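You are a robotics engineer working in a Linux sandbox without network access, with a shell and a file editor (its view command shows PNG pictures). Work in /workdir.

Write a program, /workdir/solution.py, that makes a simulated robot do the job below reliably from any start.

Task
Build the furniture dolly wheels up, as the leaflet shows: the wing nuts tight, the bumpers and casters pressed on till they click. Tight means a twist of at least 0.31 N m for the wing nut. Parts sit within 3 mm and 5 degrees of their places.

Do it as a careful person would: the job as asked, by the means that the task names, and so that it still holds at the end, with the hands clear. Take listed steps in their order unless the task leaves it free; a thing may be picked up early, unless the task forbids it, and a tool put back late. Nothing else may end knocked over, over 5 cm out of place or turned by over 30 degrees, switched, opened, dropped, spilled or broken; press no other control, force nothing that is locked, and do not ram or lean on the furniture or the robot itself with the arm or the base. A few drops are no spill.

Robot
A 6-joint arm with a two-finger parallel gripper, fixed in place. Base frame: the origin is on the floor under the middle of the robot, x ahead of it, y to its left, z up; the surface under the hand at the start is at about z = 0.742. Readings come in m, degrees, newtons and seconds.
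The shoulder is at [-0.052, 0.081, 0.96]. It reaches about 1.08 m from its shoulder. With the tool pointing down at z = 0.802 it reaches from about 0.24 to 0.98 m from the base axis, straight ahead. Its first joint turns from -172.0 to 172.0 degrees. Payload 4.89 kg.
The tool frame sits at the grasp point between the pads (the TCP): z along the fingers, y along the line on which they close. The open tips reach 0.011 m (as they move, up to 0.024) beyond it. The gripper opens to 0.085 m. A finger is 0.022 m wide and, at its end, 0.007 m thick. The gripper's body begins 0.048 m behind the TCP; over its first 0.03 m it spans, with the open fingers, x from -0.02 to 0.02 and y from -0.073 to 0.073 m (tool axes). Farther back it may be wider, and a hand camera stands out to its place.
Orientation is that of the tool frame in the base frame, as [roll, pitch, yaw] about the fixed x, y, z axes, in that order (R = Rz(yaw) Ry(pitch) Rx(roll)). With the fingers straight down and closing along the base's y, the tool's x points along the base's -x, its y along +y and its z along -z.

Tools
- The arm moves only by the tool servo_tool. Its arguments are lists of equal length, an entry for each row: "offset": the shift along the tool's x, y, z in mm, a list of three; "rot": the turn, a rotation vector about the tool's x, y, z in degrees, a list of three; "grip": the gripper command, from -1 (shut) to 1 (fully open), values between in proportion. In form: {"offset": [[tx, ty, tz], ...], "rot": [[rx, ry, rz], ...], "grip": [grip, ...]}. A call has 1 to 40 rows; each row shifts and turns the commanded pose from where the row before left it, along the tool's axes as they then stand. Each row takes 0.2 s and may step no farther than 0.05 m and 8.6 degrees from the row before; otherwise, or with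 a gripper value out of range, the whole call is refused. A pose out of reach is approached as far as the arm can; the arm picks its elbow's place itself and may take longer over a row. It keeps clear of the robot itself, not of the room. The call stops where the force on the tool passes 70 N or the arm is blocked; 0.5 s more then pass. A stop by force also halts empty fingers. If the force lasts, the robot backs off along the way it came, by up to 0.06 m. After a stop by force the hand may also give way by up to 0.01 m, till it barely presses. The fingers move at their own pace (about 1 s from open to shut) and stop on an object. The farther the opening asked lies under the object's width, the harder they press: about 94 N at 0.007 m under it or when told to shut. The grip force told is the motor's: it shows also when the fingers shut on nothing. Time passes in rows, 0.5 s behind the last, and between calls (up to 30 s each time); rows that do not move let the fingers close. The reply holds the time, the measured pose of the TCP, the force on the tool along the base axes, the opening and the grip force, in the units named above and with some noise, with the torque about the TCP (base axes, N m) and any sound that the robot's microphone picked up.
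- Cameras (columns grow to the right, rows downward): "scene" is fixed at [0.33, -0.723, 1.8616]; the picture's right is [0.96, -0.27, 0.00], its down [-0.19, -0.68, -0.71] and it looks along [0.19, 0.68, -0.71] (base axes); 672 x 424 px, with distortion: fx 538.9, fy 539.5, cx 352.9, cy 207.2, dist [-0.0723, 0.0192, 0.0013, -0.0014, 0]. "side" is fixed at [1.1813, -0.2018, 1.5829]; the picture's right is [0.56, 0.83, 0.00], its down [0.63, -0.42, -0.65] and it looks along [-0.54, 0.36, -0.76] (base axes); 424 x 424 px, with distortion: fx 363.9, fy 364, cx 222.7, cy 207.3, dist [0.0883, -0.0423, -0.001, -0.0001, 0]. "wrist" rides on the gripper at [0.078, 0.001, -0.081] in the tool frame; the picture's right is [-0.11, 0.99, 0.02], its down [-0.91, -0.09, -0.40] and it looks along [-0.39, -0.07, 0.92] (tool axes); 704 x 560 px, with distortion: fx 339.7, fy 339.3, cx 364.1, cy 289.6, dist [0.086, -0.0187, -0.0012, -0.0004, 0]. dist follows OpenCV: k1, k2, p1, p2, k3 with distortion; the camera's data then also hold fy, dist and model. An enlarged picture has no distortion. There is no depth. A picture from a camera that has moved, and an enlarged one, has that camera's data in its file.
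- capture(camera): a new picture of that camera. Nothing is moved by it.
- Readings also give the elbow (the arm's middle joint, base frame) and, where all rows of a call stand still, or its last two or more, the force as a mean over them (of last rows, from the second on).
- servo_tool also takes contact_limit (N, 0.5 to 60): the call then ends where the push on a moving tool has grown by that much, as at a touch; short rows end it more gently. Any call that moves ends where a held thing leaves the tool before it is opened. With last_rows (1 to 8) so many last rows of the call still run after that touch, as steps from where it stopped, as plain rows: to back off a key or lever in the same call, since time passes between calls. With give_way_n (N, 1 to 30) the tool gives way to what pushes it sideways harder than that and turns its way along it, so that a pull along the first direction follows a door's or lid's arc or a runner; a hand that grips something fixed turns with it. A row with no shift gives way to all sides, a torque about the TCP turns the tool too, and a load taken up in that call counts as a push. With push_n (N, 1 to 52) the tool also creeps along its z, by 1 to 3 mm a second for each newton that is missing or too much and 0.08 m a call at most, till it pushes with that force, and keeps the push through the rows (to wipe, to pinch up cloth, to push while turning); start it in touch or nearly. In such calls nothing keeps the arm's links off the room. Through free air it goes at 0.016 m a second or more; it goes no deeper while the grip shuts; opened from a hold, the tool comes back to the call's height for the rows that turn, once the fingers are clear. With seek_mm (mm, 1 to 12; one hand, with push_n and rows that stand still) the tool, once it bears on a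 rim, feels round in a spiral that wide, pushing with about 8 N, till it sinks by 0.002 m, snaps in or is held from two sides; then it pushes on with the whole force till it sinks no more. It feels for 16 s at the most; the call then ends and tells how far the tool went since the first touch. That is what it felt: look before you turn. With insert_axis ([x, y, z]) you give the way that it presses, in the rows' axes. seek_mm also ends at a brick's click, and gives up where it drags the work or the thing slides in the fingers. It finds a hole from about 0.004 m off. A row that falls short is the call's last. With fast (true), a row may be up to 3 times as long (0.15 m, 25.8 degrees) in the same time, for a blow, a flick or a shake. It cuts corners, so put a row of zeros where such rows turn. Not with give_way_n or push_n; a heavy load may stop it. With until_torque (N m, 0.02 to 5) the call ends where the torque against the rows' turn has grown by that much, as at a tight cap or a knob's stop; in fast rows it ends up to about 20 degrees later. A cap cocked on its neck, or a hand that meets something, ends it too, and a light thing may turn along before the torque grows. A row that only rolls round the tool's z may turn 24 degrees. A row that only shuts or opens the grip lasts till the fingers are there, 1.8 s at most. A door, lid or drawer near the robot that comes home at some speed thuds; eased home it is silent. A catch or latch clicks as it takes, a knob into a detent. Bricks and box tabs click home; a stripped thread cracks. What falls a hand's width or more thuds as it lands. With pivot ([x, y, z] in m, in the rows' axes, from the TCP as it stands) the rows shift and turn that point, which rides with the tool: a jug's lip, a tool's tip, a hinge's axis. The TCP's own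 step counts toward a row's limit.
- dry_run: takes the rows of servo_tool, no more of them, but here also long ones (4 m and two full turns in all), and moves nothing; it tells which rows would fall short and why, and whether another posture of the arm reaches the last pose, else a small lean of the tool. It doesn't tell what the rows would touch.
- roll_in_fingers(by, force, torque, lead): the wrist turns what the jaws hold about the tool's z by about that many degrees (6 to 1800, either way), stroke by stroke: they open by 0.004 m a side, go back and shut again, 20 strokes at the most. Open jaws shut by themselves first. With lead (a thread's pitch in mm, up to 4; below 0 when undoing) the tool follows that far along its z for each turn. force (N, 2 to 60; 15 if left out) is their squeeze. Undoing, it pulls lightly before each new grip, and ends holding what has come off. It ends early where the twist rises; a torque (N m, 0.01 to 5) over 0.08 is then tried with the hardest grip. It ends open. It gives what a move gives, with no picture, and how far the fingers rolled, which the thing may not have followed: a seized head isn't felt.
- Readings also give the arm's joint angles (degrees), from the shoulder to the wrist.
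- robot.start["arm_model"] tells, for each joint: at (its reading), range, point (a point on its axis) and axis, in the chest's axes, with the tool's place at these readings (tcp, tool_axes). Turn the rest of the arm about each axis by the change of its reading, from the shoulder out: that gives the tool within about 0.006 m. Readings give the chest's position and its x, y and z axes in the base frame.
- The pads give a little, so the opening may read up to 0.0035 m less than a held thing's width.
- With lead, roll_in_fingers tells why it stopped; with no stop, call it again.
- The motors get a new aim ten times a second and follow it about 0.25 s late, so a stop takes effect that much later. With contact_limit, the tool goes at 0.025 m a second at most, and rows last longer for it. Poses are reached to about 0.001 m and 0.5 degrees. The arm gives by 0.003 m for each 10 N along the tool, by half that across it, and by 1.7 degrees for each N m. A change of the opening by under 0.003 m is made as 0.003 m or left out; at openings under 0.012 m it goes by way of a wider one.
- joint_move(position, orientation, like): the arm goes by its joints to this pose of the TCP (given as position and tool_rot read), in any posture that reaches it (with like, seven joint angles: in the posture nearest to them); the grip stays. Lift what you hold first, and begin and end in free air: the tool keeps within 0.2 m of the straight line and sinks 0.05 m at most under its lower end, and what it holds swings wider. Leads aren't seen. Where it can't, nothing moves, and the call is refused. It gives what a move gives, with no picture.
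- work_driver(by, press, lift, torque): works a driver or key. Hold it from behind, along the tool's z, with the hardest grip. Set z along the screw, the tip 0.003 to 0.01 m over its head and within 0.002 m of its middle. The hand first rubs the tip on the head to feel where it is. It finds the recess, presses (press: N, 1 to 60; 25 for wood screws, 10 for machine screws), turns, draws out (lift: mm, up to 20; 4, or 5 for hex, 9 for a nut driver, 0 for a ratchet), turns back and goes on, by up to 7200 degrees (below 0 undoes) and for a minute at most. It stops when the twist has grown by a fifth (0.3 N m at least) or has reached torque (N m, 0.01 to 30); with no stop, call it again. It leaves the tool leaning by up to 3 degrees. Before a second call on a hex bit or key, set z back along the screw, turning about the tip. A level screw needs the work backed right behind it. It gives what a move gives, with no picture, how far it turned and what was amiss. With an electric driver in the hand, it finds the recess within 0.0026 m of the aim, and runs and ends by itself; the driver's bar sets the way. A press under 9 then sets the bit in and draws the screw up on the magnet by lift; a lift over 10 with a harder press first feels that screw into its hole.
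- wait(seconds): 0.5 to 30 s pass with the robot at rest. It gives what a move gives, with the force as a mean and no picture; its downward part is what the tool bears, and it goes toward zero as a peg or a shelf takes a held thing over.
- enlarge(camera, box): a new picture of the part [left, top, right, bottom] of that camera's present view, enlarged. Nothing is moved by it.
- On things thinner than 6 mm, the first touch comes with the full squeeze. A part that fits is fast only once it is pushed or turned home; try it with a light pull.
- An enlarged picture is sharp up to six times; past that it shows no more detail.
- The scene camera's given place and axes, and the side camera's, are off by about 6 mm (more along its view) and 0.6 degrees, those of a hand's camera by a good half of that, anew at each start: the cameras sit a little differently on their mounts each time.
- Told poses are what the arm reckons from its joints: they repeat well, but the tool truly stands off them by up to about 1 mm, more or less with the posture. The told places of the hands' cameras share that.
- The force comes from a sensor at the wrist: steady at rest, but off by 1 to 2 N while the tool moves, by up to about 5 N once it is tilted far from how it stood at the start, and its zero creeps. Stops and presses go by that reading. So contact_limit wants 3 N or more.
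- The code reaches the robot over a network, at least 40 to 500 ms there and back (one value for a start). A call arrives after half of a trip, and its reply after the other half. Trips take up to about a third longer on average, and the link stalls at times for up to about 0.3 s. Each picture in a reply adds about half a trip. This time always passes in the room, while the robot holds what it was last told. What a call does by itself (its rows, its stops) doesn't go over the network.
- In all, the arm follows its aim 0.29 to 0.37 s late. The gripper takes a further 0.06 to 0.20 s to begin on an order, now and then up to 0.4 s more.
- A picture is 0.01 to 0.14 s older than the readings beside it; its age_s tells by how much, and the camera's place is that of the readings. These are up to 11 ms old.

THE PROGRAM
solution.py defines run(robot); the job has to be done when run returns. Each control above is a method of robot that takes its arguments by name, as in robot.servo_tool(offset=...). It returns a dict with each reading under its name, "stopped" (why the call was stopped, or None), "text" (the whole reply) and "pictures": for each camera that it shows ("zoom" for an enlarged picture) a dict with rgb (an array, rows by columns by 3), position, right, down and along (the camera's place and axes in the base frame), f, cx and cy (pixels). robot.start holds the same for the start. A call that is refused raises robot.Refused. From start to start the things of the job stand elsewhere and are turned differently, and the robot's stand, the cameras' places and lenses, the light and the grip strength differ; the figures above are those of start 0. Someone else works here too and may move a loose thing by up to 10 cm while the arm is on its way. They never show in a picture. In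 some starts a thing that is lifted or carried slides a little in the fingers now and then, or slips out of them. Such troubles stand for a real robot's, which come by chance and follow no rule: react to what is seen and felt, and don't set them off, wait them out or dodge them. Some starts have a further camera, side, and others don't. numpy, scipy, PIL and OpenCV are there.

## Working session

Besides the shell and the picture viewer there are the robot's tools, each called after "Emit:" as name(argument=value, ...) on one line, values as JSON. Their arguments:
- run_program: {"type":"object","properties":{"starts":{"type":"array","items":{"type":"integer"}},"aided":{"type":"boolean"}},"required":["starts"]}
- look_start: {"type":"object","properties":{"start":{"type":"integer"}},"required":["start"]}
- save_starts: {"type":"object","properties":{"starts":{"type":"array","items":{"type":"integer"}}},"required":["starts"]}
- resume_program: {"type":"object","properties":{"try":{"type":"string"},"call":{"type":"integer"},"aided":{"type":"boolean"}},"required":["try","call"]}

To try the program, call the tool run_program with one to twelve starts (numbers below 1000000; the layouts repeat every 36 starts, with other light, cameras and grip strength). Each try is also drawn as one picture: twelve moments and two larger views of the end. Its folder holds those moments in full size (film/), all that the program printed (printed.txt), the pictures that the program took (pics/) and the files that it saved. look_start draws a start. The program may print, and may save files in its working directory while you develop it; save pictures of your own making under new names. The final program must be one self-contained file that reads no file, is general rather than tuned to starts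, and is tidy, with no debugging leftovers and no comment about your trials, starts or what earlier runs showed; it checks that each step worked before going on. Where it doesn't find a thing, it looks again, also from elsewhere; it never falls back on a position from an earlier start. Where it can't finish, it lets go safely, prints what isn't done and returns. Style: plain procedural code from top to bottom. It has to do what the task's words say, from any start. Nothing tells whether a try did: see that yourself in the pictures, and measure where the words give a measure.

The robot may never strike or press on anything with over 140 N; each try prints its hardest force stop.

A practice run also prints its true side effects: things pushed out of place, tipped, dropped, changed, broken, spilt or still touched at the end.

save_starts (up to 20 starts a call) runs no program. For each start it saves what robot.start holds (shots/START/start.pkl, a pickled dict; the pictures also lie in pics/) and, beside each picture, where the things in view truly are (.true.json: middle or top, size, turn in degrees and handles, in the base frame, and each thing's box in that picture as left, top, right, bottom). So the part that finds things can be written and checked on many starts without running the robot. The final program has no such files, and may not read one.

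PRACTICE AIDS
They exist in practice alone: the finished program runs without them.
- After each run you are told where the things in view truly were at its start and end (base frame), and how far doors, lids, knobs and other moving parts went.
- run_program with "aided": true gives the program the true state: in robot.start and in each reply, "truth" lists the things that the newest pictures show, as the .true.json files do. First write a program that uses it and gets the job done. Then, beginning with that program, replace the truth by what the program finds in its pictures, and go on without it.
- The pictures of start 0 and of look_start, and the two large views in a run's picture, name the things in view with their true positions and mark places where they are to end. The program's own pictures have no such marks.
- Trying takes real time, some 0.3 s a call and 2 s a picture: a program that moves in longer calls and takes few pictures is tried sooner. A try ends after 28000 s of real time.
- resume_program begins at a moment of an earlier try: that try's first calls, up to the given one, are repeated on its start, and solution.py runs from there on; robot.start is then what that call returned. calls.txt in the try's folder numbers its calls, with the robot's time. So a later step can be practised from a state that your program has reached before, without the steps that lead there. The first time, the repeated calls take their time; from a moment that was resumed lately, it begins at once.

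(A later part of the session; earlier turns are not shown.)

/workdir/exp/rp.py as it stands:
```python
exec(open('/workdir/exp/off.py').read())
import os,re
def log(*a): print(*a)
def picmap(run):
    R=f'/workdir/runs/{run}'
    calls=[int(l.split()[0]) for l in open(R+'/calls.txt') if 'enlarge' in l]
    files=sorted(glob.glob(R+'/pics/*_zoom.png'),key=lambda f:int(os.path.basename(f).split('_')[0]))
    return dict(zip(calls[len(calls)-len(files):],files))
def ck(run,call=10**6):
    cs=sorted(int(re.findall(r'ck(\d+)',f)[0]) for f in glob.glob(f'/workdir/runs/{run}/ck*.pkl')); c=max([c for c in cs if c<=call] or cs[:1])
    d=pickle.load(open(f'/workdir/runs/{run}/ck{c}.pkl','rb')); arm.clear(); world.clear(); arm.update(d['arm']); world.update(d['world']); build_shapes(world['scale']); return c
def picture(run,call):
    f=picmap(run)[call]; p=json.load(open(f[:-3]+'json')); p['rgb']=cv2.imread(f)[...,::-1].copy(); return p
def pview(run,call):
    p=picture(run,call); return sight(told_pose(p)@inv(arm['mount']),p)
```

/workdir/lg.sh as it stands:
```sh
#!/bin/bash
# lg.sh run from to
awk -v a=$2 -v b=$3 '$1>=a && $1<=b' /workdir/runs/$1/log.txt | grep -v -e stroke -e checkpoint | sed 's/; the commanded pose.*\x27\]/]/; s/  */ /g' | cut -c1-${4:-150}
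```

```bash
cd /workdir && cat src/g_plan.py
```

```text
# ---------------------------------------------------------------- keeping clear of things

def obstacles(skip=None):
    """Points all over everything known, but for one loose part."""
    return np.vstack([cloud(name, T) for name, T in things(skip)])


def hand_boxes(opening):
    """The hand, with its camera and some room to spare behind the fingers, as boxes in the tool frame."""
    x, y, z = at(arm["mount"])
    return finger_boxes(opening) + [(-22, 22, -45, 45, -80, -46), (-44, 44, -46, 46, -305, -75),
                                    (30, x + 34, y - 22, y + 22, -155, z + 8), (-70, -30, -26, 26, -145, -78)]


def clearance(T, opening, others, load=False, floor=0.0):
    """How far the hand and wrist (and their load, if asked) stay from the other things and from a floor over the table."""
    if not in_reach(T):
        return -1.0
    boxes = np.array(hand_boxes(opening), float)
    bodies = [(T, boxes[:, 0::2], boxes[:, 1::2])]
    if load and arm["held"]:
        points = shapes[arm["held"]["kind"]]["cloud"]
        bodies.append((T @ arm["held"]["grip"], points.min(0)[None], points.max(0)[None]))
    (swing, _, _, _), (out, up) = posture(T)
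    joints = apply(shift(*arm["base"]) @ rz(swing), [(out, 0, up), (out, arm["aside"] / 2, up), (out, arm["aside"], up)])
    lowest = [np.minimum(low * frame[2, :3], high * frame[2, :3]).sum(1).min() + frame[2, 3] for frame, low, high in bodies]
    lowest = min(joints[0, 2] - WRIST, *lowest)
    least = min(40.0, lowest - world["level"] - floor)
    points = others[others[:, 2] > lowest - least]
    least = min(least, norm(points[points[:, 2] > joints[0, 2] - WRIST - 40, None] - joints, axis=2).min(initial=999) - WRIST)
    for frame, low, high in bodies:
        local = apply(inv(frame), points)
        local = local[((local > low.min(0) - least) & (local < high.max(0) + least)).all(1), None]
        least = min(least, norm(np.maximum(np.maximum(low - local, local - high), 0), axis=2).min(initial=999))
    return least


def drawn_in(T, distance):
    """T brought toward the robot by a distance, and further if it is out of reach."""
    inward = -unit((at(T) - arm["base"]) * [1, 1, 0])
    poses = [shift(*(distance + more) * inward) @ T for more in range(0, 200, 5)]
    return next((P for P in poses if in_reach(P)), poses[0])


def route(A, B, others):
    """The lowest way from A to B that clears the things, as a list of stops; or None.

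    Between its ends it stays higher than loose parts reach, as they may have been moved.
    """
    ends = [(end, 0.7 * clearance(end, arm["gap"], others, True)) for end in (A, B)]

    def free(T, wanted):
        close = [room for end, room in ends if apart(at(T), at(end)) < 15 and norm((T - end)[:3, :3]) < 0.1]
        floor = 0 if min(apart(at(T), at(A)), apart(at(T), at(B))) < 40 else 28
        return clearance(T, arm["gap"], others, True, floor) > max(0, min([wanted] + close))

    ways = sorted(itertools.product((0, 120), (-999, 0, 25, 55, 90, 140, 220, 320)), key=sum)
    for wanted, (inward, rise) in itertools.product((14, 5), ways):
        height = min(max(A[2, 3], B[2, 3]) + rise, max(A[2, 3], B[2, 3], world["level"] + 400))
        first, last = (raised(T, max(0, height - T[2, 3])) for T in (A, B))
        stops = [drawn_in(first, 0), drawn_in(first, inward), drawn_in(last, inward), drawn_in(last, 0), B]
        stops = [T for before, T in zip([A] + stops, stops) if norm(T - before) > 1e-6] or [B]
        if all(free(T, wanted) for before, stop in zip([A] + stops, stops) for T in path(before, stop, 15, 5)):
            return stops
    return None


def travel(T):
    stops = route(arm["aim"], T, obstacles())
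    if stops is None:
        log("no route", clearance(arm["aim"], arm["gap"], obstacles(), True), clearance(T, arm["gap"], obstacles(), True))  #D
        raise Setback("the hand has no free way")
    go(*stops)


def backed(T, distance):
    return T @ shift(0, 0, -distance)


def elbow_room(T, opening, others):
    """The room round the fingers at T and on the way there; they may come close to what lies under them."""
    here = clearance(T, opening, others)
    if here < 0.3 or not in_reach(raised(T, 30)):
        return -1.0
    return min([here + 4] + [clearance(P, opening, others) for P in (raised(T, 5), raised(T, 25), backed(T, 30), backed(T, HOVER))])


def awkwardness(T):
    """A cost that grows as the hand leans and as its camera is turned away from the robot's side."""
    (_, pitch, side, roll), _ = posture(T)
    return between(T[:3, 2], -UP) / 10 + (roll / 110) ** 2 + (side / 45) ** 4


# ---------------------------------------------------------------- choosing a grip

def pinch(point, heading, tilt, width, past):
    """A grip whose fingertips reach past a point."""
    return backed(hand(point, heading, tilt), tip_depth(width) - past)


def low_pinch(point, heading, tilt, width):
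    """A grip on an upright line through point; the pads' lowest corner comes down to that point's height."""
    corner = min(11.0, 1.5 / np.tan(np.radians(tilt) + 1e-6))
    return hand(apply(shift(*point) @ rz(heading), [-corner, 0, 0]), heading, tilt) @ shift(-11, 0, -tip_depth(width))


def grips(part):
    """The ways to take a part: (tool pose in the part's frame, width, cost, whether it can be fitted so)."""
    kind, s, product = part["kind"], world["scale"], itertools.product
    around, tilts = range(0, 360, 15), (0, 12, 24, 36, 44)
    if kind == "bumper":
        return [(low_pinch([0, 0, 3], heading, tilt, 44 * s), 44 * s, 0, True) for heading, tilt in product(around, tilts)]
    if kind == "batten":
        return [(low_pinch([x, 0, 5], heading, tilt, 40 * s), 40 * s, abs(x) / 15, True)
                for x, heading, tilt in product((0, 25, -25, 60, -60), (0, 180), tilts + (-12, -24))]
    if kind == "washer":
        below = min(4.0, part["T"][2, 3] - ground(at(part["T"])) - 0.5)
        return [(pinch([0, 0, 0], heading, tilt, 30 * s, below), 30 * s, 0, True) for heading, tilt in product(around, tilts)]
    if kind == "nut":
        by_hub = [(low_pinch([0, 0, 2.5], heading + skew, tilt, 19 * s), 19 * s, abs(skew) / 10, tilt == 0)
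                  for heading, skew, tilt in product((0, 180), (0, 18, -18), tilts)]
        by_wings = [(low_pinch([0, 0, 9 * s], heading, tilt, 42 * s), 42 * s, 1, False)
                    for heading, tilt in product((90, -90), tilts)]
        return by_hub + by_wings
    by_fork = [(pinch(np.array([5, 0, 28]) * s, heading, tilt, 28 * s, 10), 28 * s, abs(tilt) / 5, True)
               for heading, tilt in product((0, 180), (0, 20, -20, 40, -40, -65))]
    on_side = [rx(-90 * side) @ rz(90 * side) for side in (1, -1)]    # z: the side that lies up; x: along the stem
    slants = ((0, 18), (0, 8), (180, 12), (180, 24), (180, 36), (180, 44))
    by_disc = [(side @ rx(lean) @ pinch([0.5 + abs(lean) / 13, 0, 0], heading, tilt, 32 * s, 7 - abs(lean) / 10), 32 * s,
                abs(lean) / 10 + (tilt < 15), heading == 0)
               for side, lean, (heading, tilt) in product(on_side, (0, 13, -13, 26, -26), slants)]
    by_stem = [(side @ rx(lean) @ pinch([14 + 0.3 * tilt * (heading == 0), 0, 0], heading, tilt, 10 * s, 5), 10 * s, 2, False)
               for side, lean, (heading, tilt) in product(on_side, (0, 15, -15, 30, -30, 42, -42), slants + ((0, 30),))]
    by_wheel = [(shift(*np.array(AXLE) * s) @ side @ pinch([0, 0, 0], bearing(inv(side)[:3, :3] @ AXLE) + heading, tilt, 50 * s, 6),
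                 50 * s, 2, False) for side, heading, tilt in product(on_side, (0, 25, -25, 180, 155, -155), tilts)]
    return by_fork if abs(part["T"][2, 1]) < 0.7 else by_disc + by_stem + by_wheel


def free_spots(part):
    """Poses for a part on a bare bit of the table or the deck that the hand reaches with ease."""
    kind = part["kind"]
    points, spots = obstacles(part), []
    for place in apply(world["deck"], np.mgrid[-600:601:30, -240:241:30, 0:1].reshape(3, -1).T):
        if 450 < apart(place, arm["base"]) < 800 and cv2.pointPolygonTest(world["table"], tuple(place[:2]), True) > 25:
            place[2] = ground(place)
            reach = shapes[kind]["radius"]
            room = apart(points[points[:, 2] > place[2] + 1], place).min() - reach
            if room > 8 and all(ground(place + [reach * x, reach * y, 0]) == place[2] for x, y in CORNERS):
                spots.append((apart(place, at(part["T"])) - 15 * min(room, 45), len(spots), place))
    faces = [T for T in rest_poses(kind, np.zeros(3)) if T[2, 1] * part["T"][2, 1] > -0.1]
    return [shift(*place) @ rz(yaw) @ faces[0] for _, _, place in sorted(spots)[:7:3] for yaw in range(0, 360, 20)]


def goals(part, grip, fits, seat):
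    """Where a part may go in this grip: (pose on the deck, cost). A lying caster may be stood up in any free socket."""
    kind = part["kind"]
    if not fits:
        return []
    if kind == "batten":
        return [(seat @ rz(yaw), 0) for yaw in (0, 180)]
    if kind == "caster" and grip[2, 2] < -0.99:
        return [(seat, 0)]
    seats = free_seats(kind) if kind == "caster" else [seat]
    return [(T @ rz(yaw), 3 * (apart(at(T), at(seat)) > 1)) for T in seats for yaw in range(0, 360, 10)]


def best_goal(options, grip, opening, others):
    """Of the (pose, cost) options for a part held so, the one that is easiest on the hand; or None."""
    best, least = None, np.inf
    for cost, _, T in sorted((cost + awkwardness(T @ grip), k, T) for k, (T, cost) in enumerate(options)):
        if cost >= least:
            break
        room = elbow_room(T @ grip, opening, others)
        if room > 1.5 and cost + max(0, 6 - room) < least:
            best, least = T, cost + max(0, 6 - room)
    return best


def stop_short(kind, grip, width):
    """How far over its seat a part is let go, because the fingers reach below it."""
    tips = apply(grip, [(x, y * (width / 2 + 7), tip_depth(width)) for x in (11, -11) for y in (1, -1)])
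    return max(0.0, (1.0 if kind == "caster" else 2.0) - tips[:, 2].min())


def release_opening(kind, grip, width):
    """Fingers that lie beside a caster's wheel have to open wide to get past it."""
    return OPEN if kind == "caster" and abs(grip[1, 1]) < 0.5 else width + 12


def plan_move(part, seat):
    """How to take a part, and where to: on the deck, or else to a spot where it can be taken better; or None."""
    kind, others, options, spots = part["kind"], obstacles(part), [], None
    for (grip, width, cost, fits), spare in itertools.product(grips(part), (14, 7)):
        T = part["T"] @ grip
        if T[2, 2] < -0.7 and in_reach(T, 12):
            options.append((cost + awkwardness(T) + 12 * (not fits) + 2 * (spare < 14), len(options), grip, width, fits, spare))
    best = None
    for cost, _, grip, width, fits, spare in sorted(options):
        if best and cost >= best["cost"]:
            break
        room = elbow_room(part["T"] @ grip, width + spare, others)
        cost += 1.5 * max(0, 6 - room)
        if room < 1 or best and cost >= best["cost"]:
            continue
        if fits:
            short = stop_short(kind, grip, width)
            ends = [(raised(world["deck"] @ T, short), extra) for T, extra in goals(part, grip, fits, seat)]
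            goal = best_goal(ends, grip, release_opening(kind, grip, width), others)
            goal = None if goal is None else inv(world["deck"]) @ raised(goal, -short)
        else:
            spots = spots or free_spots(part)
            goal = best_goal([(T, 0) for T in spots], grip, width + 12, others)
        if goal is not None:
            best = dict(cost=cost, grip=grip, width=width, opening=width + spare, room=room, seat=goal if fits else None)
    return best
```

```bash
cd /workdir && cat src/h_work.py src/i_main.py debug.py
```

```text
# ---------------------------------------------------------------- taking and putting down

def look_round(kinds, place, within=140):
    """Looks from above for parts near a place."""
    set_fingers(OPEN)
    others, heading = obstacles(), outward(place)
    for tilt, distance in itertools.product((0, 12, 25, 38), (220, 290)):
        T = hand(np.r_[place[:2], world["level"]], heading, tilt) @ shift(-25, 0, -distance)
        if clearance(T, OPEN, others) > 15:
            travel(T)
            break
    middle = np.r_[place[:2], world["level"]]
    view = look(middle, within + 40)
    for kind in kinds:
        if missing(kind) > 0:
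            spot(kind, look() if kind == "batten" else view, middle, within)


def confirm(part, views):
    """Looks at a part again from where the hand is; with earlier views its height and lean are fitted too."""
    kind, name = part["kind"], shown(part["kind"], part["T"])
    pivot = centre(name, part["T"])
    yaws = {"batten": (0, 1, -1), "nut": (0, 10, -10), "caster": (0, 6, -6)}.get(kind, (0,))
    if views:
        view = screened(look(cloud(name, part["T"]), 6), pivot, shapes[name]["radius"], things(part))
        T, _ = fit(shapes[name], part["T"], views + [view], (3, 3, 3, 3, 3, 5), 2.5)
        if abs(centre(name, T)[2] - pivot[2]) < 3.5 and between(T[2, :3], part["T"][2, :3]) < 4:
            T, _ = fit(shapes[name], part["T"], [view], (3, 3, 0, 0, 0, 5))
        score = agreement(shapes[name], T, [view])
    else:
        T, score, view = pin_down(name, [turned(part["T"], UP * yaw, pivot) for yaw in yaws], 10, things(part))
        score = agreement(shapes[name], T, [view])
    log("confirm", kind, at(T) - at(part["T"]), rotvec(T @ inv(part["T"])), score)  #D
    if score < LIKELY:
        forget(part)
        world["lost"] = pivot
        raise Setback("the %s is not where it was seen" % kind)
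    if kind in ("bumper", "washer"):
        T = T @ rz(-bearing((inv(part["T"]) @ T)[:3, 0]))
    part.update(T=T, score=max(score, part["score"]))
    return views + [view]


def pick(part, plan):
    """Brings the open fingers round a part, looking at it twice on the way, shuts them and lifts it."""
    kind, grip, width = part["kind"], plan["grip"], plan["width"]
    travel(backed(part["T"] @ grip, HOVER))
    set_fingers(plan["opening"])
    views = confirm(part, [])
    above = apply(inv(grip), shapes[kind]["cloud"])[:, 2].min()
    go(backed(part["T"] @ grip, min(HOVER - 20, tip_depth(width) - above + 12)))
    confirm(part, views)
    if elbow_room(part["T"] @ grip, plan["opening"], obstacles(part)) < 0.3:
        raise Setback("there is no room for the fingers")
    if feel(part["T"] @ grip, 6, 5) and norm(at(arm["T"]) - at(part["T"] @ grip)) > 2.5:
        world["lost"] = at(part["T"])
        forget(part)
        raise Setback("the fingers met something beside the %s" % kind)
    set_fingers(width - 6 if kind == "washer" else 0)
    log("gripped", kind, arm["gap"], width, arm["squeeze"], at(arm["T"]) - at(part["T"] @ grip))  #D
    forget(part)
    world["lost"] = at(part["T"])
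    if not -4 < arm["gap"] - width < 3:
        raise Setback("the fingers did not shut on the %s" % kind)
    shape, view = shapes[shown(kind, part["T"])], look(cloud(kind, part["T"]), 6)
    T = shift(*view["tool"][:3, 1] * (inv(grip) - inv(view["tool"]) @ part["T"])[1, 3]) @ part["T"]
    lean, skews = 3 * (kind == "caster"), (0, 9, -9) if kind == "caster" else (0,)
    T, score = max((fit(shape, turned(T, UP * skew, at(T)), [view], (2, 2, 0, lean, lean, 5)) for skew in skews),
                   key=lambda result: result[1])
    seen, score = fit(shape, T, [view], (3, 1, 3, 3, 5, 5), axes=view["tool"])
    log("in hand", at(T) - at(part["T"]), rotvec(T @ inv(part["T"])), at(seen) - at(T), rotvec(seen @ inv(T)), score)  #D
    if score < LIKELY:
        raise Setback("the %s does not lie in the fingers as planned" % kind)
    arm["held"] = dict(part, grip=inv(view["tool"]) @ T, seen=inv(view["tool"]) @ seen, score=score, width=width)
    del world["lost"]
    go(raised(arm["aim"], 22 + STEM * (shown(kind, T) != kind)), step=15)


def check_grip():
    """Sees whether the held part has slid in the fingers, and follows it."""
    held = arm["held"]
    kind, shape = held["kind"], shapes[held["kind"]]
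    view = look(cloud(kind, arm["T"] @ held["grip"]), 10)
    view["screens"] = view["screens"][:1]
    tool, slack, pads = view["tool"], (3, 1, 3, 3, 5, 5), [0, 0, tip_depth(held["width"]) - 6]
    T, score = fit(shape, tool @ held["seen"], [view], slack, axes=tool)
    if score < held["score"] - 0.12:
        starts = [tool @ shift(x, 0, z) @ turned(held["seen"], [0, pitch, 0], pads) for x, z, pitch in
                  itertools.product((0, 3, -3, 6, -6, 10, -10), (0, 4, 8, -4), (0, 9, -9, 20, -20))]
        found = [fit(shape, start, [view], slack, 2.5, tool) for start in starts]
        T, score = max(found + [(T, score + 0.03)], key=lambda result: result[1])
    seen = inv(tool) @ T
    if kind in ("bumper", "washer"):
        seen = seen @ rz(-bearing((inv(held["seen"]) @ seen)[:3, 0]))
    slide = seen @ inv(held["seen"])
    log("check grip", at(seen) - at(held["seen"]), rotvec(slide), score, arm["gap"])  #D
    if score < LIKELY:
        raise Setback("the %s has turned in the fingers" % kind)
    if norm(centre(kind, seen) - centre(kind, held["seen"])) > 0.7 or norm(rotvec(slide)) > (0.4 if kind == "batten" else 2):
        held.update(grip=slide @ held["grip"], seen=seen)


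def let_go(opening):
    """Opens the fingers and backs out."""
    arm["held"] = None
    set_fingers(opening)
    if arm["T"][2, 2] < -0.7:
        go(backed(arm["aim"], HOVER))
    else:
        go(raised(arm["aim"], 30), backed(raised(arm["aim"], 90), 20))


def put_aside():
    """Lays the held part on a free spot and looks how it has come to lie."""
    held = arm["held"]
    spots = free_spots(dict(held, T=arm["T"] @ held["grip"]))
    goal = best_goal([(raised(T, 2), 0) for T in spots], inv(held["grip"]), held["width"] + 12, obstacles())
    if goal is None:
        raise Setback("there is no room to lay the %s down" % held["kind"])
    log("aside", at(inv(world["deck"]) @ goal))  #D
    travel(raised(goal, 30) @ inv(held["grip"]))
    feel(raised(goal, -2.5) @ inv(held["grip"]), 4, 4)
    let_go(held["width"] + 12)
    look_round([held["kind"]], at(goal), 60)


# ---------------------------------------------------------------- fitting the parts

def free_seats(kind):
    """The places that still lack this kind of part, as poses on the deck."""
    seats = [shift(*np.array(place) * world["scale"]) for place in SEATS[kind]]
    return [seat for seat in seats if not any(name == kind and apart(at(T), at(seat)) < 5 for name, T in world["built"])]


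def check_deck():
    """Fits the deck to what the camera sees from here; tells whether it is still about where it was."""
    view = screened(look(), at(world["deck"]), 300, things())
    T, score = fit(shapes["deck"], world["deck"], [view], (3, 3, 0, 0, 0, 1.5), 5)
    log("check deck", at(T) - at(world["deck"]), rotvec(T @ inv(world["deck"]))[2], score)  #D
    if score > 0.6:
        world["deck"] = T
    return score > 0.6


def find_deck_again():
    travel(hand(at(world["deck"]) + [0, 0, 400], outward(at(world["deck"]))))
    guesses = [world["deck"] @ rz(yaw) for yaw in range(-60, 61, 2)]
    for T in search(shapes["deck"], guesses, look(), 160):
        T, score, _ = pin_down("deck", [T @ rz(yaw / 2) for yaw in range(-3, 4)], 15,
                               [(kind, T @ seat) for kind, seat in world["built"]])
        log("deck again", at(T) - at(world["deck"]), score)  #D
        if score > 0.6:
            world["deck"] = T
            return
    raise Setback("the deck is not to be seen")


def line_up(seat):
    """Carries the held part over a seat, and measures the pin, bolts or socket that it is to go on."""
    held = arm["held"]
    kind, s = held["kind"], world["scale"]
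    name = {"bumper": "pin", "caster": "socket"}.get(kind, "bolt")
    marks = [shift(seat[0, 3] + x * s, seat[1, 3], 0) for x in ((BOLT[0], -BOLT[0]) if kind == "batten" else (0,))]
    for again in (False, True):
        if again:
            find_deck_again()
        above, others = raised(world["deck"] @ seat, ENTRY[kind] * s + 20) @ inv(held["grip"]), obstacles()
        ahead = rz(bearing(above[:3, 1]) - 90)
        stands = [shift(*apply(ahead, way)) @ above for way in
                  ((0, 0, 0), (30, 0, 5), (0, 45, 10), (0, -45, 10), (55, 0, 30), (0, 55, 60), (0, -55, 60), (0, 0, 70))]
        stands = [T for T in stands if clearance(T, arm["gap"], others, load=True) > 8] or [above]
        points = np.vstack([cloud(name, world["deck"] @ mark @ shift(4 * x, 4 * y, 0)) for mark in marks for x, y in CORNERS])
        travel(max(stands, key=lambda T: in_sight(sight(T), points).mean()))
        check_grip()
        if not check_deck():
            continue
        found = [pin_down(name, [world["deck"] @ mark], 3) for mark in marks]
        ways = [at(T) - at(world["deck"] @ mark) for mark, (T, score, _) in zip(marks, found) if score > LIKELY]
        log("marks", [(at(T) - at(world["deck"] @ mark)).round(1).tolist() + [round(float(score), 2)] for mark, (T, score, _) in zip(marks, found)])  #D
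        if ways and norm(np.mean(ways, axis=0)) < 2.5:
            world["deck"] = shift(*np.mean(ways, axis=0)) @ world["deck"]
        return
    raise Setback("the deck cannot be made out under the hand")


def slide_on(seat):
    """Lowers the held part onto a seat, as far as it goes without force."""
    held = arm["held"]
    kind, entry = held["kind"], ENTRY[held["kind"]] * world["scale"]
    for nudge in ((0, 0), (0, 0), (1.3, 0), (-0.7, 1.1), (-0.7, -1.1)):
        line_up(seat)
        home = shift(*nudge, 0) @ world["deck"] @ seat @ inv(held["grip"])
        short = stop_short(kind, inv(held["grip"]), held["width"])
        go(raised(home, entry + 18), raised(home, entry + 4))
        log("near", at(arm["T"]) - at(raised(home, entry + 4)), rotvec(arm["T"] @ inv(home)))  #D
        feel(raised(home, short - 1), 8 if kind in ("batten", "caster") else 5, 4 if kind == "batten" else 2)
        left = arm["T"][2, 3] - home[2, 3]
        log("slid on", at(arm["T"]) - at(home), entry, short, arm["force"])  #D
        if left < max(short + 2.5, entry - 2.5 if kind == "nut" else 0):
            return
        go(raised(arm["aim"], entry + 18 - left))
    raise Setback("the %s does not go on" % kind)


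def press():
    """Presses straight down, harder and harder, till it clicks; eases off again and tells whether it did."""
    start = T = arm["aim"]
    clicks = arm["clicks"]
    send([start] * 3, loaded=True)
    zero = arm["force"]
    for wanted in (22, 34, 46, 54, 60, 64, 67):
        force = arm["force"] - zero
        T = shift(*0.15 * force[:2], -0.42 * (wanted - force[2])) @ T
        reply = send(path(arm["aim"], T, 4) + [T] * 3, loaded=True)
        log("press", wanted, arm["force"] - zero, at(arm["T"]) - at(start), arm["clicks"] - clicks)  #D
        if arm["clicks"] > clicks or reply["stopped"]:
            break
    go(placed(start, at(arm["T"])), step=8, loaded=True)
    return arm["clicks"] > clicks


def press_bumper(T):
    """Presses on a bumper that sits on its pin, with the shut fingertips."""
    top = hand(at(T) + (16 * world["scale"] + tip_depth(0)) * UP, outward(at(T)))
    set_fingers(0)
    go(raised(top, 20))
    return feel(raised(top, -4), 5) and press()


def press_caster(T):
    """Takes a caster that stands loose in its socket by the fork, turns it along the batten and presses it home."""
    s = world["scale"]
    home = placed(world["deck"], at(T))
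    by_fork = [pinch(np.array([5, 0, 28]) * s, heading, 0, 28 * s, 10) for heading in (0, 180)]
    grip = min(by_fork, key=lambda G: max(abs(wrist_roll(P @ G)) for P in (T, home)))
    travel(backed(T @ grip, HOVER))
    set_fingers(28 * s + 16)
    if feel(T @ grip, 6, 5) and norm(at(arm["T"]) - at(T @ grip)) > 2.5:
        raise Setback("the fingers met something beside the caster")
    set_fingers(0)
    if not -4 < arm["gap"] - 28 * s < 3:
        raise Setback("the fingers did not shut on the caster")
    rough = wrist_roll(T @ grip) - wrist_roll(home @ grip)
    angle = rough + wrap(rotvec(home @ grip @ inv(arm["aim"]))[2] - rough)
    send([turned(arm["aim"], a * UP, at(T)) for a in np.linspace(0, angle, int(abs(angle) / 7) + 2)])
    clicked = press()
    set_fingers(28 * s + 16)
    return clicked


def wrist_roll(T):
    return posture(T)[0][3]


def rolled(T, roll):
    return T @ rz(roll - wrist_roll(T))


def roll_rows(roll):
    """Rows that only roll the wrist, to this angle."""
    way = roll - wrist_roll(arm["aim"])
    return [arm["aim"] @ rz(angle) for angle in np.linspace(0, way, int(abs(way) / 23) + 2)[1:]]


def start_thread():
    """Turns the held nut, lightly pressed, about the bolt, so that the thread takes it."""
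    start, axis = raised(arm["aim"], -2), at(arm["T"] @ arm["held"]["grip"])
    way = min(165 - wrist_roll(start), 200)
    angles = np.linspace(0, way, int(abs(way) / 7) + 2)
    send([raised(turned(start, -UP * angle, axis), -angle / 270) for angle in angles], loaded=True, until_torque=0.3)
    log("thread", way, start[2, 3] + 2 - arm["T"][2, 3], arm["force"], arm["twist"])  #D


def screw_down(T, seat):
    """Spins a started nut down, with the fingers as a loose fork round its wings, and tightens it."""
    s = world["scale"]
    fork, wide = 19 * s + 4, 42 * s + 10
    low = hand(at(world["deck"] @ seat) + (tip_depth(fork) + 4 * s) * UP, bearing(T[:3, 0]))
    low = rolled(low, max(wrap(wrist_roll(low) + 101, 180) - 101, -160))
    go(raised(low, 45))
    set_fingers(wide)
    if feel(low, 6, 5):
        raise Setback("the fingers met something beside the nut")
    set_fingers(fork)
    for _ in range(18):
        if "torque" in (send(roll_rows(30), until_torque=0.2)["stopped"] or ""):
            tight = tighten()
            set_fingers(wide)
            return tight
        log("stroke", at(arm["T"]) - at(low), arm["force"], arm["twist"], arm["gap"], wrist_roll(arm["T"]))  #D
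        rows = [arm["aim"]] + roll_rows(-160) + [rolled(low, -160)] * 2
        send(rows, [wide] * (len(rows) - 1) + [fork])
    set_fingers(wide)
    return False


def tighten():
    """Grips the nut and turns it in small steps till the twist is there, bearing down so that the deck stays put."""
    start = arm["aim"] @ rz(-3)
    send([start] * 3)
    zero, twists = arm["twist"], [0.0]
    set_fingers(0, loaded=True)
    for angle in np.arange(0, min(165 - wrist_roll(start), 120), 3):
        send([raised(start @ rz(angle), -7)] * 3, loaded=True)
        twists.append(arm["twist"] - zero)
        log("tighten", angle, wrist_roll(arm["T"]), at(arm["T"]) - at(start), arm["force"], twists[-1], arm["gap"])  #D
        if min(twists[-2:]) > 1.7 * TIGHT:
            break
    send([arm["T"]] * 2, loaded=True)
    return min(twists[-2:]) > 1.7 * TIGHT


def on_seat(kind, seat):
    """Looks down on a seat; gives the pose of the part that is on it, or None."""
    name, place = shown(kind, seat), at(world["deck"] @ seat)
    travel(hand(place + (shapes[name]["cloud"][:, 2].max() + (130 if kind == "batten" else 60)) * UP, outward(place)))
    set_fingers(OPEN)
    if not check_deck():
        find_deck_again()
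        raise Setback("the deck has moved")
    yaws = {"nut": range(0, 180, 12), "caster": range(0, 360, 10)}.get(kind, [0])
    home = raised(world["deck"] @ seat, {"nut": 4, "caster": 1, "bumper": 1}.get(kind, 0))
    others = [(other, T) for other, T in things() if apart(at(T), at(home)) > 5]
    T, score, view = pin_down(name, [home @ rz(yaw) for yaw in yaws], 6, others)
    if kind == "nut":
        ray = centre(name, T) - at(eye_of(view))
        T = shift(*ray * ((at(home) - at(T))[:2] @ ray[:2]) / (ray[:2] @ ray[:2])) @ T
    if kind in ("nut", "caster"):
        T, score = fit(shapes[name], T, [view], (0.3, 0.3, 3, 1, 1, 5) if kind == "nut" else (3, 3, 0, 5, 5, 5))
    log("on seat", kind, at(T) - at(world["deck"] @ seat), rotvec(inv(home) @ T), score)  #D
    return T if score > LIKELY and apart(at(T), at(home)) < 3 and abs(T[2, 3] - home[2, 3]) < 8 else None


def fasten(kind):
    """Makes the part on the seat in work fast, and lists it as built; tells whether a part was there.

    A caster that has only been stood up in another socket is listed as loose.
    """
    seat = world["in work"]
    for _ in range(4):
        T = on_seat(kind, seat)
        if T is None:
            return False
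        if apart(at(seat), at(free_seats(kind)[0])) > 1:
            return bool(add_part(kind, T, 1.0))
        if world["fast"] and T[2, 3] - (world["deck"] @ seat)[2, 3] < 3:
            world["built"].append((kind, placed(inv(world["deck"]) @ T, at(seat))))
            return True
        if kind == "bumper":
            world["fast"] = press_bumper(T)
        elif kind == "nut":
            world["fast"] = screw_down(T, seat)
        else:
            world["fast"] = press_caster(T)
        go(backed(arm["aim"], HOVER))
    raise Setback("the %s does not go home" % kind)


# ---------------------------------------------------------------- the job

NEAR_STATIONS = [(azimuth, 620, 260) for azimuth in (-33, 0, 33)]
MORE_STATIONS = ([(azimuth, 800, 130) for azimuth in (-48, -24, 0, 24, 48)]
                 + [(azimuth, 560, 130) for azimuth in (45, 15, -15, -45)])


def next_move(kind, seat):
    """The part to take next and the plan for it; looks again where none is known."""
    for stations in ([], NEAR_STATIONS, MORE_STATIONS):
        if stations and missing(kind) > 0:
            survey(stations, [kind])
        parts = [part for part in world["loose"] if part["kind"] == kind]
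        for part in sorted(parts, key=lambda p: (p["tries"], p["score"] < SURE, p["T"][2, 2] < 0.98, apart(at(p["T"]), arm["base"]))):
            plan = plan_move(part, seat)
            log("plan", kind, at(inv(world["deck"]) @ part["T"]).round(), *((plan["width"], plan["room"], posture(part["T"] @ plan["grip"])[0].round(), plan["seat"] is not None and posture(world["deck"] @ plan["seat"] @ plan["grip"])[0].round()) if plan else [None]))  #D
            if plan:
                return part, plan
    raise Setback("no %s is found that the hand can take" % kind)


def mount(kind, seat):
    """One attempt to fill a seat; a part that lies badly is only moved to where it can be taken better."""
    if "in work" not in world:
        if "lost" in world:
            look_round([kind], world.pop("lost"))
        part, plan = next_move(kind, seat)
        part["tries"] += 1
        pick(part, plan)
        if plan["seat"] is None:
            put_aside()
            return
        world.update({"in work": plan["seat"], "fast": kind in ("batten", "washer")})
        slide_on(plan["seat"])
        if kind == "nut":
            start_thread()
        if kind == "caster" and plan["grip"][2, 2] < -0.99:
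            world["fast"] = press()
        let_go(release_opening(kind, plan["grip"], plan["width"]))
    done = fasten(kind)
    seat = world.pop("in work")
    if not done:
        world.setdefault("lost", at(world["deck"] @ seat))
        raise Setback("the %s is not on its place" % kind)
    world.pop("lost", None)


def free_hand():
    """After a setback: lays down what is still held and brings the open hand into free air."""
    if arm["held"] and arm["gap"] > arm["opening"] + 1.5:
        try:
            put_aside()
            return
        except Setback:
            if arm["held"] and arm["gap"] > arm["opening"] + 1.5:
                arm["held"] = None
                feel(placed(arm["aim"], np.r_[at(arm["aim"])[:2], world["level"] + 25]), 4, 5)
            world["lost"] = at(arm["T"])
    if arm["held"]:
        arm["held"], world["lost"] = None, at(arm["T"])
    set_fingers(arm["gap"] + 12)
    if clearance(arm["aim"], OPEN, obstacles(), floor=30) < 30:
        feel(drawn_in(raised(arm["aim"], HOVER), 0), 15, 5)


def explore():
    if not find_deck():
        raise Setback("the deck is not to be seen")
    find_leaflet()
    for stations in (NEAR_STATIONS, MORE_STATIONS):
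        if any(missing(kind) > 0 for kind in SEATS):
            survey(stations, list(SEATS))
    world["table"] = cv2.convexHull(obstacles()[:, :2].astype(np.float32))


def build():
    for kind in SEATS:
        for attempts in itertools.count():
            seats = free_seats(kind)
            if not seats:
                break
            if attempts >= 24:
                raise Setback("too many attempts with the %ss" % kind)
            checkpoint()  #D
            try:
                mount(kind, seats[0])
            except Setback as setback:
                print("Trying again: %s." % setback)
                free_hand()


def run(robot):
    wake(robot)
    try:
        explore()
        build()
    except (Setback, robot.Refused) as setback:
        print("Giving up: %s." % setback)
    try:
        if "deck" in world:
            free_hand()
            travel(lookout(outward(at(world["deck"])), 500, 150))
    except (Setback, robot.Refused) as setback:
        print("The hand stays where it is: %s." % setback)
    left = ["%d x %s" % (count, kind) for kind in SEATS
            if (count := len(SEATS[kind]) - [name for name, _ in world["built"]].count(kind))]
    print("Not done: " + ", ".join(left) + "." if left else "The dolly is built.")


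import pickle, time, builtins, traceback
RESUME = None
DBG = dict(calls=0, file=None, t0=time.time())
def log(*a):
    np.set_printoptions(precision=1, suppress=True, linewidth=200)
    if DBG["file"] is None: DBG["file"] = open("log.txt", "w")
    builtins.print("%d %.0fs" % (DBG["calls"], arm.get("clock", 0)), *[round(float(x), 2) if isinstance(x, (float, np.floating)) else x for x in a], flush=True, file=DBG["file"])
def print(*a):
    log("##", *a); builtins.print(DBG["calls"], *a, flush=True)
class Counted:
    def __init__(s, robot): s.r = robot; s.start = robot.start; s.Refused = robot.Refused
    def __getattr__(s, name):
        def call(**k):
            reply = getattr(s.r, name)(**k); DBG["calls"] += 1
            return reply
        return call
def checkpoint():
    log("checkpoint", "real %.0f cpu %.0f" % (time.time() - DBG["t0"], time.process_time()))
    pickle.dump(dict(arm={k: v for k, v in arm.items() if k != "robot"} | dict(lens=dict(arm["lens"], rgb=np.zeros(arm["lens"]["rgb"].shape[:2] + (0,)))), world=world, calls=DBG["calls"]), open("ck%d.pkl" % DBG["calls"], "wb"))
_run = run
def run(robot):
    global wake, explore
    if RESUME:
        def wake(robot):
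            d = pickle.load(open(RESUME, "rb")); arm.update(d["arm"], robot=robot); world.update(d["world"]); DBG["calls"] = d["calls"]
            build_shapes(world["scale"])
        def explore(): pass
    try:
        _run(Counted(robot))
    except Exception:
        log(traceback.format_exc()); raise
    finally:
        checkpoint()
```

```bash
cd /workdir && ls runs && ./lg.sh 016_start1 660 790 170 | head -90
```

```text
002_start0
003_start0
004_start0
005_start0
006_start0
007_start0
008_start0
009_start0
010_start0
011_start0
012_start0
012_start1
012_start14
012_start7
013_start0
013_start10
013_start2
013_start3
013_start4
013_start5
013_start6
013_start8
013_start9
014_start0
014_start2
015_start0
016_start1
016_start10
016_start11
016_start12
016_start13
016_start3
016_start4
016_start5
016_start6
016_start7
016_start8
016_start9
660 1285s tighten 6 9.08 [ 0.2 -0.2 0. ] [-3.8 -2.4 17.4] 0.59 16.8
661 1286s tighten 9 11.72 [ 0.3 -0.3 0. ] [-3.7 -3. 17.2] 0.83 16.8
667 1295s check deck [-0.1 -0. -0. ] 0.03 0.92
668 1295s on seat nut [ 0. -0.1 0.5] [-0.1 0.1 15.7] 0.95
668 1295s plan caster [ 268. -142. 24.] 28.46 17.58 [-13. 0. -0. 49.] [ 9. -0. -0. 69.]
671 1302s confirm caster [0.2 0.6 0.1] [ 0.4 0.2 -0.1] 0.9
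673 1305s confirm caster [0.1 0.4 0. ] [-0. 0. 0.] 0.9
675 1311s gripped caster 28.3 28.46 93.7 [ 0.1 -0.8 -0.8]
676 1311s in hand [-0.2 -0.6 0.1] [ 0.3 0.2 -0.5] [0. 0.1 0.4] [-0.4 -0.2 0.1] 0.91
679 1318s check grip [-0. -0.2 -0. ] [ 0.2 -0. 0.2] 0.94 28.3
680 1318s check deck [-0.2 -0.1 -0. ] 0.05 1.0
681 1318s marks [[-0.4, -0.1, 0.0, 0.96]]
682 1321s near [ 0.4 -0. -0.3] [ 0.1 -0.2 0.1]
683 1326s slid on [ 0.6 -0.1 1.5] 21.34 0.0 [-0.1 -0.6 4.9]
685 1329s ! ['heard: snap'] [693.7 239.1 832.4] [-5.5 -1.9 22.3]
685 1329s press 22 [-5.4 -1.2 17.4] [-0.2 -0.3 -1.4] 1
691 1340s check deck [0.5 0.1 0. ] -0.06 1.0
692 1340s on seat caster [-0.6 0. 1. ] [-0.2 -0.1 0.5] 0.84
692 1340s plan caster [271. -61. 24.] 28.46 23.78 [-7. -0. -0. 54.] [ 4. -0. -0. 64.]
695 1347s confirm caster [0.4 0.4 0. ] [ 0.2 -0.2 -0. ] 0.92
697 1349s confirm caster [ 0.4 -0. 0. ] [ 0. -0. -0.1] 0.92
699 1356s gripped caster 28.3 28.46 94.2 [-0.1 0. -0.3]
700 1356s in hand [-0.3 0.1 0.1] [ 0.3 0.1 -0.2] [-0. 0.1 0.3] [-0.4 -0.2 -0. ] 0.88
703 1360s check grip [ 0.1 0. -0. ] [-0. 0.1 0.1] 0.91 28.3
704 1360s check deck [ 0.2 0.1 -0. ] 0.02 1.0
705 1360s marks [[0.2, 0.3, 0.0, 0.97]]
706 1364s near [ 0.2 -0.2 -0. ] [0. 0.3 0.2]
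707 1368s slid on [ 0.6 -0.1 1.3] 21.34 0.0 [ 0.1 -0.2 4. ]
709 1372s ! ['heard: snap'] [585.7 176. 832.6] [-4.8 -1.3 24.2]
709 1372s press 22 [-4.9 -1.2 20.2] [ 0.2 -0.1 0.4] 1
715 1382s check deck [-0.3 -0.4 -0. ] 0.01 0.96
716 1382s on seat caster [-0. 0.4 1. ] [-0.1 -0.2 0.4] 0.85
716 1382s plan caster [ 153. -182. 17.] 32.52 10.82 [ -9. -7. 7. -119.] [ 49. -79. -41. -7.]
719 1389s confirm caster [0.2 0.5 0.3] [0.1 0.5 0.1] 0.96
721 1392s confirm caster [-0. -0. 0.] [ 0. 0. -0.] 0.95
723 1397s gripped caster 32.5 32.52 93.6 [-0.2 0.3 0.3]
724 1397s in hand [-0.4 -0.5 -0. ] [ 0.3 -0.5 0.4] [-0. -0.1 0.1] [-0.1 -0.1 -0. ] 0.98
725 1400s ! ['stopped in row 3: the held thing left the tool] [494.7 98.5 803.5] [ 0.3 -0.2 -0.2]
725 1400s ## Trying again: the caster slipped out of the fingers.
731 1412s found caster [ 141.7 -193.2 16.2] -0.02 0.94
731 1412s plan caster [ 142. -193. 16.] 32.52 12.01 [ -8. -7. 7. -121.] [ 49. -79. -41. -7.]
734 1419s confirm caster [-0.3 0.3 0.8] [0.5 1. 0.2] 0.95
736 1422s confirm caster [ 0.1 -0.2 0. ] [ 0. 0. -0.] 0.94
738 1427s gripped caster 32.5 32.52 94.1 [-0.4 -0.1 0.3]
739 1427s in hand [-0.6 -0.5 0.2] [ 0.4 -0.2 0.7] [ 0. -0.2 0.3] [-0.4 -0.2 -0.1] 0.97
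742 1436s check grip [-0. -0. 0.] [-0.2 0. 0.1] 0.96 32.5
743 1436s check deck [ 0.4 -0.7 0. ] -0.0 0.58
746 1441s deck again [ 0.2 -0.3 -0. ] 0.41
747 1441s deck again [ 33.9 -57.5 -0. ] 0.25
748 1441s deck again [ 16.2 -27.4 -0. ] 0.29
748 1441s ## Trying again: the deck is not to be seen.
748 1441s aside [-325.1 34.2 18.8]
756 1458s found caster [-324. 34.8 16.4] -0.03 0.96
759 1463s check deck [-0. -0.1 0. ] -0.02 1.0
760 1463s on seat caster [4.7 5.5 0.8] [ -0.2 -2.8 118.7] 0.26
760 1463s ## Trying again: the caster is not on its place.
764 1469s plan caster [-324. 35. 16.] 32.52 10.54 [47. 19. 3. -2.] [ 50. -56. -56. -29.]
767 1474s confirm caster [0.2 0.1 0.5] [0.9 0.2 0. ] 0.91
769 1476s confirm caster [-0.2 0.3 0. ] [0. 0. 0.1] 0.94
771 1482s gripped caster 32.5 32.52 94.1 [ 0.3 -0.5 0.4]
772 1482s in hand [ 0.2 -0.5 -0.1] [-0.4 -0.4 -1.2] [-0.2 -0.3 0.2] [-0.4 0.1 -0.1] 0.97
775 1489s check grip [ 0. 0.1 -0. ] [-0.1 -0.1 -0.1] 0.95 32.5
776 1489s check deck [ 0.2 -0.3 0. ] 0.02 0.98
777 1489s marks [[-0.3, 0.8, 0.0, 1.0]]
778 1494s near [ 0.5 0. -0.3] [0. 0.1 0.1]
779 1496s slid on [ 0.5 -0.4 14.1] 21.34 14.69 [ 0.1 -1.1 -1.4]
784 1505s check deck [ 0.2 -0.4 -0. ] -0.01 0.92
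785 1505s on seat caster [-0.3 0.5 1.1] [0.1 0.3 6.6] 0.85
```

```bash
cd /workdir && ./lg.sh 016_start3 0 330 170 | head -90; ls runs/016_start3 | head -30; cat pm.py
```

```text
27 41s deck [530.5 479.4 737.6] -47.04 105.9 [-3.7 1.9 -0.6] [-0.2 -0.3 0.3] 0.87
31 49s leaflet 0.24 [ -6. 280. 0.] 2.0
37 55s rack 0.96
42 55s found washer [ 356.2 -139.3 21.2] 1.0 1.0
43 55s found washer [356.7 -54.7 21.2] 1.0 1.0
44 55s found washer [357.2 30.1 21.2] 1.0 0.97
45 55s found washer [359.5 115.1 21.2] 1.0 0.97
51 55s found nut [ 185.2 -182. 0. ] 1.0 0.95
53 55s found caster [137.1 210.1 17.4] -0.03 0.88
61 55s found caster [318.7 205.8 17.9] -0.06 0.63
63 55s found nut [ 498.9 -150.4 -0. ] 1.0 0.9
65 55s found caster [313.6 206.1 18. ] -0.05 0.67
68 55s found nut [541.8 -66.5 -0. ] 1.0 0.86
70 55s found caster [509.6 150.5 17.2] -0.03 0.84
87 82s found washer [357.1 30.6 21.2] 1.0 0.98
88 82s found washer [359.3 115.7 21.2] 1.0 0.98
89 82s found batten [-250.6 -32.1 0. ] 1.0 0.94
90 82s found batten [-375.8 17.2 0. ] 1.0 0.97
93 82s found bumper [-163.5 -175.3 -0. ] 1.0 0.99
98 82s found caster [ 2.3 -196.5 17.2] -0.04 0.93
101 82s found bumper [-271.8 171.4 -0. ] 1.0 0.96
127 102s found bumper [-542.8 -6.2 -0. ] 1.0 0.96
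134 102s found bumper [-503.2 -93.4 -0. ] 1.0 0.93
149 119s rack 0.96
242 174s plan bumper [-163. -175. -0.] 46.59 9.75 [50. 0. -0. 5.] [22. 0. 0. 4.]
245 181s confirm bumper [ 0.1 -0.6 -0. ] [-0. 0. 1.] 0.91
247 183s confirm bumper [ 0.1 0.4 -0. ] [-0. 0. -0.1] 0.94
249 188s gripped bumper 44.9 46.59 45.8 [0.6 0.7 0.2]
250 188s in hand [-0.1 -0.1 0. ] [-0. 0. -0.4] [-0.2 -0.2 0.3] [-0.3 0.2 -0.2] 1.0
252 194s ! ['stopped in row 16: the held thing left the tool] [773.6 433.1 831.1] [ 0.1 0.2 -0.2]
252 194s ## Trying again: the arm was stopped on its way.
252 194s aside [120. 90. 21.1]
257 200s check deck [-0.1 0.2 -0. ] 0.03 0.66
258 200s on seat bumper [0.4 0.2 1. ] [ 0. 0. -0.] 0.13
258 200s ## Trying again: the bumper is not on its place.
262 205s plan bumper [-503. -93. -0.] 46.59 9.75 [76. -0. -0. 0.] [22. -0. 0. 4.]
265 211s confirm bumper [ 0.2 -0.2 -0. ] [-0. 0. -0.3] 0.97
267 213s confirm bumper [0.2 0.3 0. ] [-0. 0. -0.1] 0.96
269 218s gripped bumper 44.4 46.59 46.2 [ 0.2 0.1 -0.2]
270 218s in hand [ 0.1 -0.3 0. ] [-0. 0. -0.1] [-0. -0.2 0.1] [-0.3 0.1 -0.1] 0.94
273 225s check grip [-0. 0. 0.] [-0. 0. 0.] 0.98 44.4
274 225s check deck [ 0.2 0.3 -0. ] -0.41 0.56
277 229s deck again [ 0.2 -0.2 -0. ] 0.84
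279 233s check grip [-0. 0. 0.] [-0. 0. 0.] 0.98 44.4
280 233s check deck [-0.2 0.4 -0. ] -0.21 0.47
280 233s ## Trying again: the deck cannot be made out under the hand.
280 233s aside [150. -0. 21.1]
288 244s found bumper [149.9 0.4 19.1] 1.0 1.0
291 248s check deck [ 0. 0.1 -0. ] 0.02 0.64
292 248s on seat bumper [-0.1 -0.1 1. ] [0. 0. 0.] 0.12
292 248s ## Trying again: the bumper is not on its place.
296 253s plan bumper [150. 0. 19.] 46.59 9.96 [22. -0. -0. 7.] [22. -0. 0. 4.]
299 257s confirm bumper [-0. 0.2 -0. ] [-0. 0. -1.5] 0.95
301 258s confirm bumper [ 0.2 -0. 0. ] [-0. 0. -0.3] 0.88
303 263s gripped bumper 44.4 46.59 44.9 [-0.4 -0.2 0.4]
304 263s in hand [ 0.1 -0.2 0. ] [-0. 0. 0.2] [-0.2 -0.1 0.2] [-0.2 0.2 0.2] 0.97
307 267s check grip [ 0.1 0. -0. ] [-0. 0.1 0. ] 0.99 44.4
308 267s check deck [-0.1 0.7 -0. ] -0.56 0.58
311 271s deck again [-0.4 -0.3 -0. ] 0.84
313 275s check grip [ 0.1 0. -0. ] [-0.1 0.1 0. ] 1.0 44.4
314 275s check deck [ 0.1 0.8 -0. ] -0.42 0.53
314 275s ## Trying again: the deck cannot be made out under the hand.
314 275s aside [150. -0. 21.1]
322 286s found bumper [149.7 -0.2 19.1] 1.0 1.0
325 290s check deck [ 0.1 0.2 -0. ] 0.0 0.65
326 290s on seat bumper [-0.1 -2.3 1. ] [ 0. -0. -0.] 0.22
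326 290s ## Trying again: the bumper is not on its place.
330 295s plan bumper [150. -1. 19.] 46.59 9.96 [22. 0. 0. 7.] [22. -0. 0. 4.]
calls.txt
ck242.pkl
ck254.pkl
ck259.pkl
ck288.pkl
ck293.pkl
ck322.pkl
ck327.pkl
ck362.pkl
ck394.pkl
ck426.pkl
ck443.pkl
ck444.pkl
ck445.pkl
ck446.pkl
ck447.pkl
ck448.pkl
ck449.pkl
ck450.pkl
ck451.pkl
ck452.pkl
ck453.pkl
ck454.pkl
ck455.pkl
ck456.pkl
ck459.pkl
film
film.png
log.txt
pics
import sys; exec(open('/workdir/exp/rp.py').read())
# pm.py cols scale run call call ... [run call ...]
cols,sc=int(sys.argv[1]),float(sys.argv[2]); ims=[]
for a in sys.argv[3:]:
    if '_' in a: run=a; M=picmap(run); continue
    cs=[c for c in M if int(a.split('-')[0])<=c<=int(a.split('-')[-1])]
    for c in cs:
        im=cv2.resize(cv2.imread(M[c])[...,::-1],None,fx=sc,fy=sc,interpolation=cv2.INTER_AREA); cv2.putText(im,f'{run[4:]} {c}',(4,14),0,0.5,(255,255,0),1); ims.append(im)
save(ims,'/workdir/v/a.png',cols)
```

```bash
cd /workdir && sed -n '250,258p' runs/016_start3/calls.txt | cut -c1-250; python3 pm.py 3 0.7 016_start3 250 257 258 274 280 291; cat exp/rp.py; cat exp/off.py
```

```text
250 188.2 s enlarge
251 189.8 s servo_tool
252 193.7 s servo_tool
253 195.6 s servo_tool
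254 196.8 s servo_tool
255 198.3 s servo_tool
256 200.4 s servo_tool
257 200.6 s enlarge
258 201.0 s enlarge
exec(open('/workdir/exp/off.py').read())
import os,re
def log(*a): print(*a)
def picmap(run):
    R=f'/workdir/runs/{run}'
    calls=[int(l.split()[0]) for l in open(R+'/calls.txt') if 'enlarge' in l]
    files=sorted(glob.glob(R+'/pics/*_zoom.png'),key=lambda f:int(os.path.basename(f).split('_')[0]))
    return dict(zip(calls[len(calls)-len(files):],files))
def ck(run,call=10**6):
    cs=sorted(int(re.findall(r'ck(\d+)',f)[0]) for f in glob.glob(f'/workdir/runs/{run}/ck*.pkl')); c=max([c for c in cs if c<=call] or cs[:1])
    d=pickle.load(open(f'/workdir/runs/{run}/ck{c}.pkl','rb')); arm.clear(); world.clear(); arm.update(d['arm']); world.update(d['world']); build_shapes(world['scale']); return c
def picture(run,call):
    f=picmap(run)[call]; p=json.load(open(f[:-3]+'json')); p['rgb']=cv2.imread(f)[...,::-1].copy(); return p
def pview(run,call):
    p=picture(run,call); return sight(told_pose(p)@inv(arm['mount']),p)
import pickle,glob,json,sys,time
for f in sorted(glob.glob('/workdir/src/[a-z]_*.py')): exec(compile(open(f).read(),f,'exec'))
np.set_printoptions(precision=2,suppress=True,linewidth=170)
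sys.path.insert(0,'/workdir')
DATA={int(p.split('start')[1].split('/')[0]):p for p in sorted(glob.glob('/workdir/runs/01[2-4]_start*/data.pkl'))}
cur={}
def load(n):
    d=pickle.load(open(DATA[n],'rb')); arm.clear(); arm.update(d['arm']); world.clear(); world.update(d['world']); build_shapes(world['scale'])
    for V in d['V']: V['big']['rgb']=cv2.imdecode(V['big']['jpg'],1)
    cur.update(d=d,V=d['V'][1],n=n); return d
def truth(n):
    th={}
    for f in glob.glob(f'/workdir/shots/{n}/pics/*.true.json'):
        for t in json.load(open(f))['things']: th[tuple(t['centre'])]=t
    return list(th.values())
class Fake:
    def enlarge(s,camera,box):
        V=cur['V']; B=V['big']; L=arm['lens']; k=704/(box[2]-box[0]); H=round((box[3]-box[1])*k)
        f=L['f']*k; cx=(L['cx']-box[0])*k; cy=(L['cy']-box[1])*k; q=f/B['f']
        src=B['rgb'] if q>0.7 else cv2.GaussianBlur(B['rgb'],(0,0),0.45/q)
        rgb=V['wide']['rgb'] if k<1.01 else cv2.warpAffine(src,np.array([[q,0,cx-.5-q*B['centre'][0]],[0,q,cy-.5-q*B['centre'][1]]]),(704,H))
        T=V['wide']['told']
        return dict(pictures=dict(zoom=dict(rgb=rgb,f=f,cx=cx,cy=cy,position=at(T)/1000,right=T[:3,0],down=T[:3,1],along=T[:3,2])))
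def goto(k):
    cur['V']=cur['d']['V'][k]; arm['T']=arm['aim']=cur['V']['T']; arm['robot']=Fake()
def draw(img,view,shape,T,col=(255,255,0)):
    p,_,_=outline(shape,T,at(eye_of(view)))
    for u,v in pixels(view,p): cv2.circle(img,(int(u*8+.5),int(v*8+.5)),4,col,-1,cv2.LINE_AA,3)
def save(imgs,out,cols):
    h=max(i.shape[0] for i in imgs); w=max(i.shape[1] for i in imgs); M=np.zeros((h*((len(imgs)+cols-1)//cols),w*cols,3),np.uint8)
    for k,i in enumerate(imgs): M[k//cols*h:k//cols*h+i.shape[0],k%cols*w:k%cols*w+i.shape[1]]=i
    cv2.imwrite(out,M[...,::-1])
```

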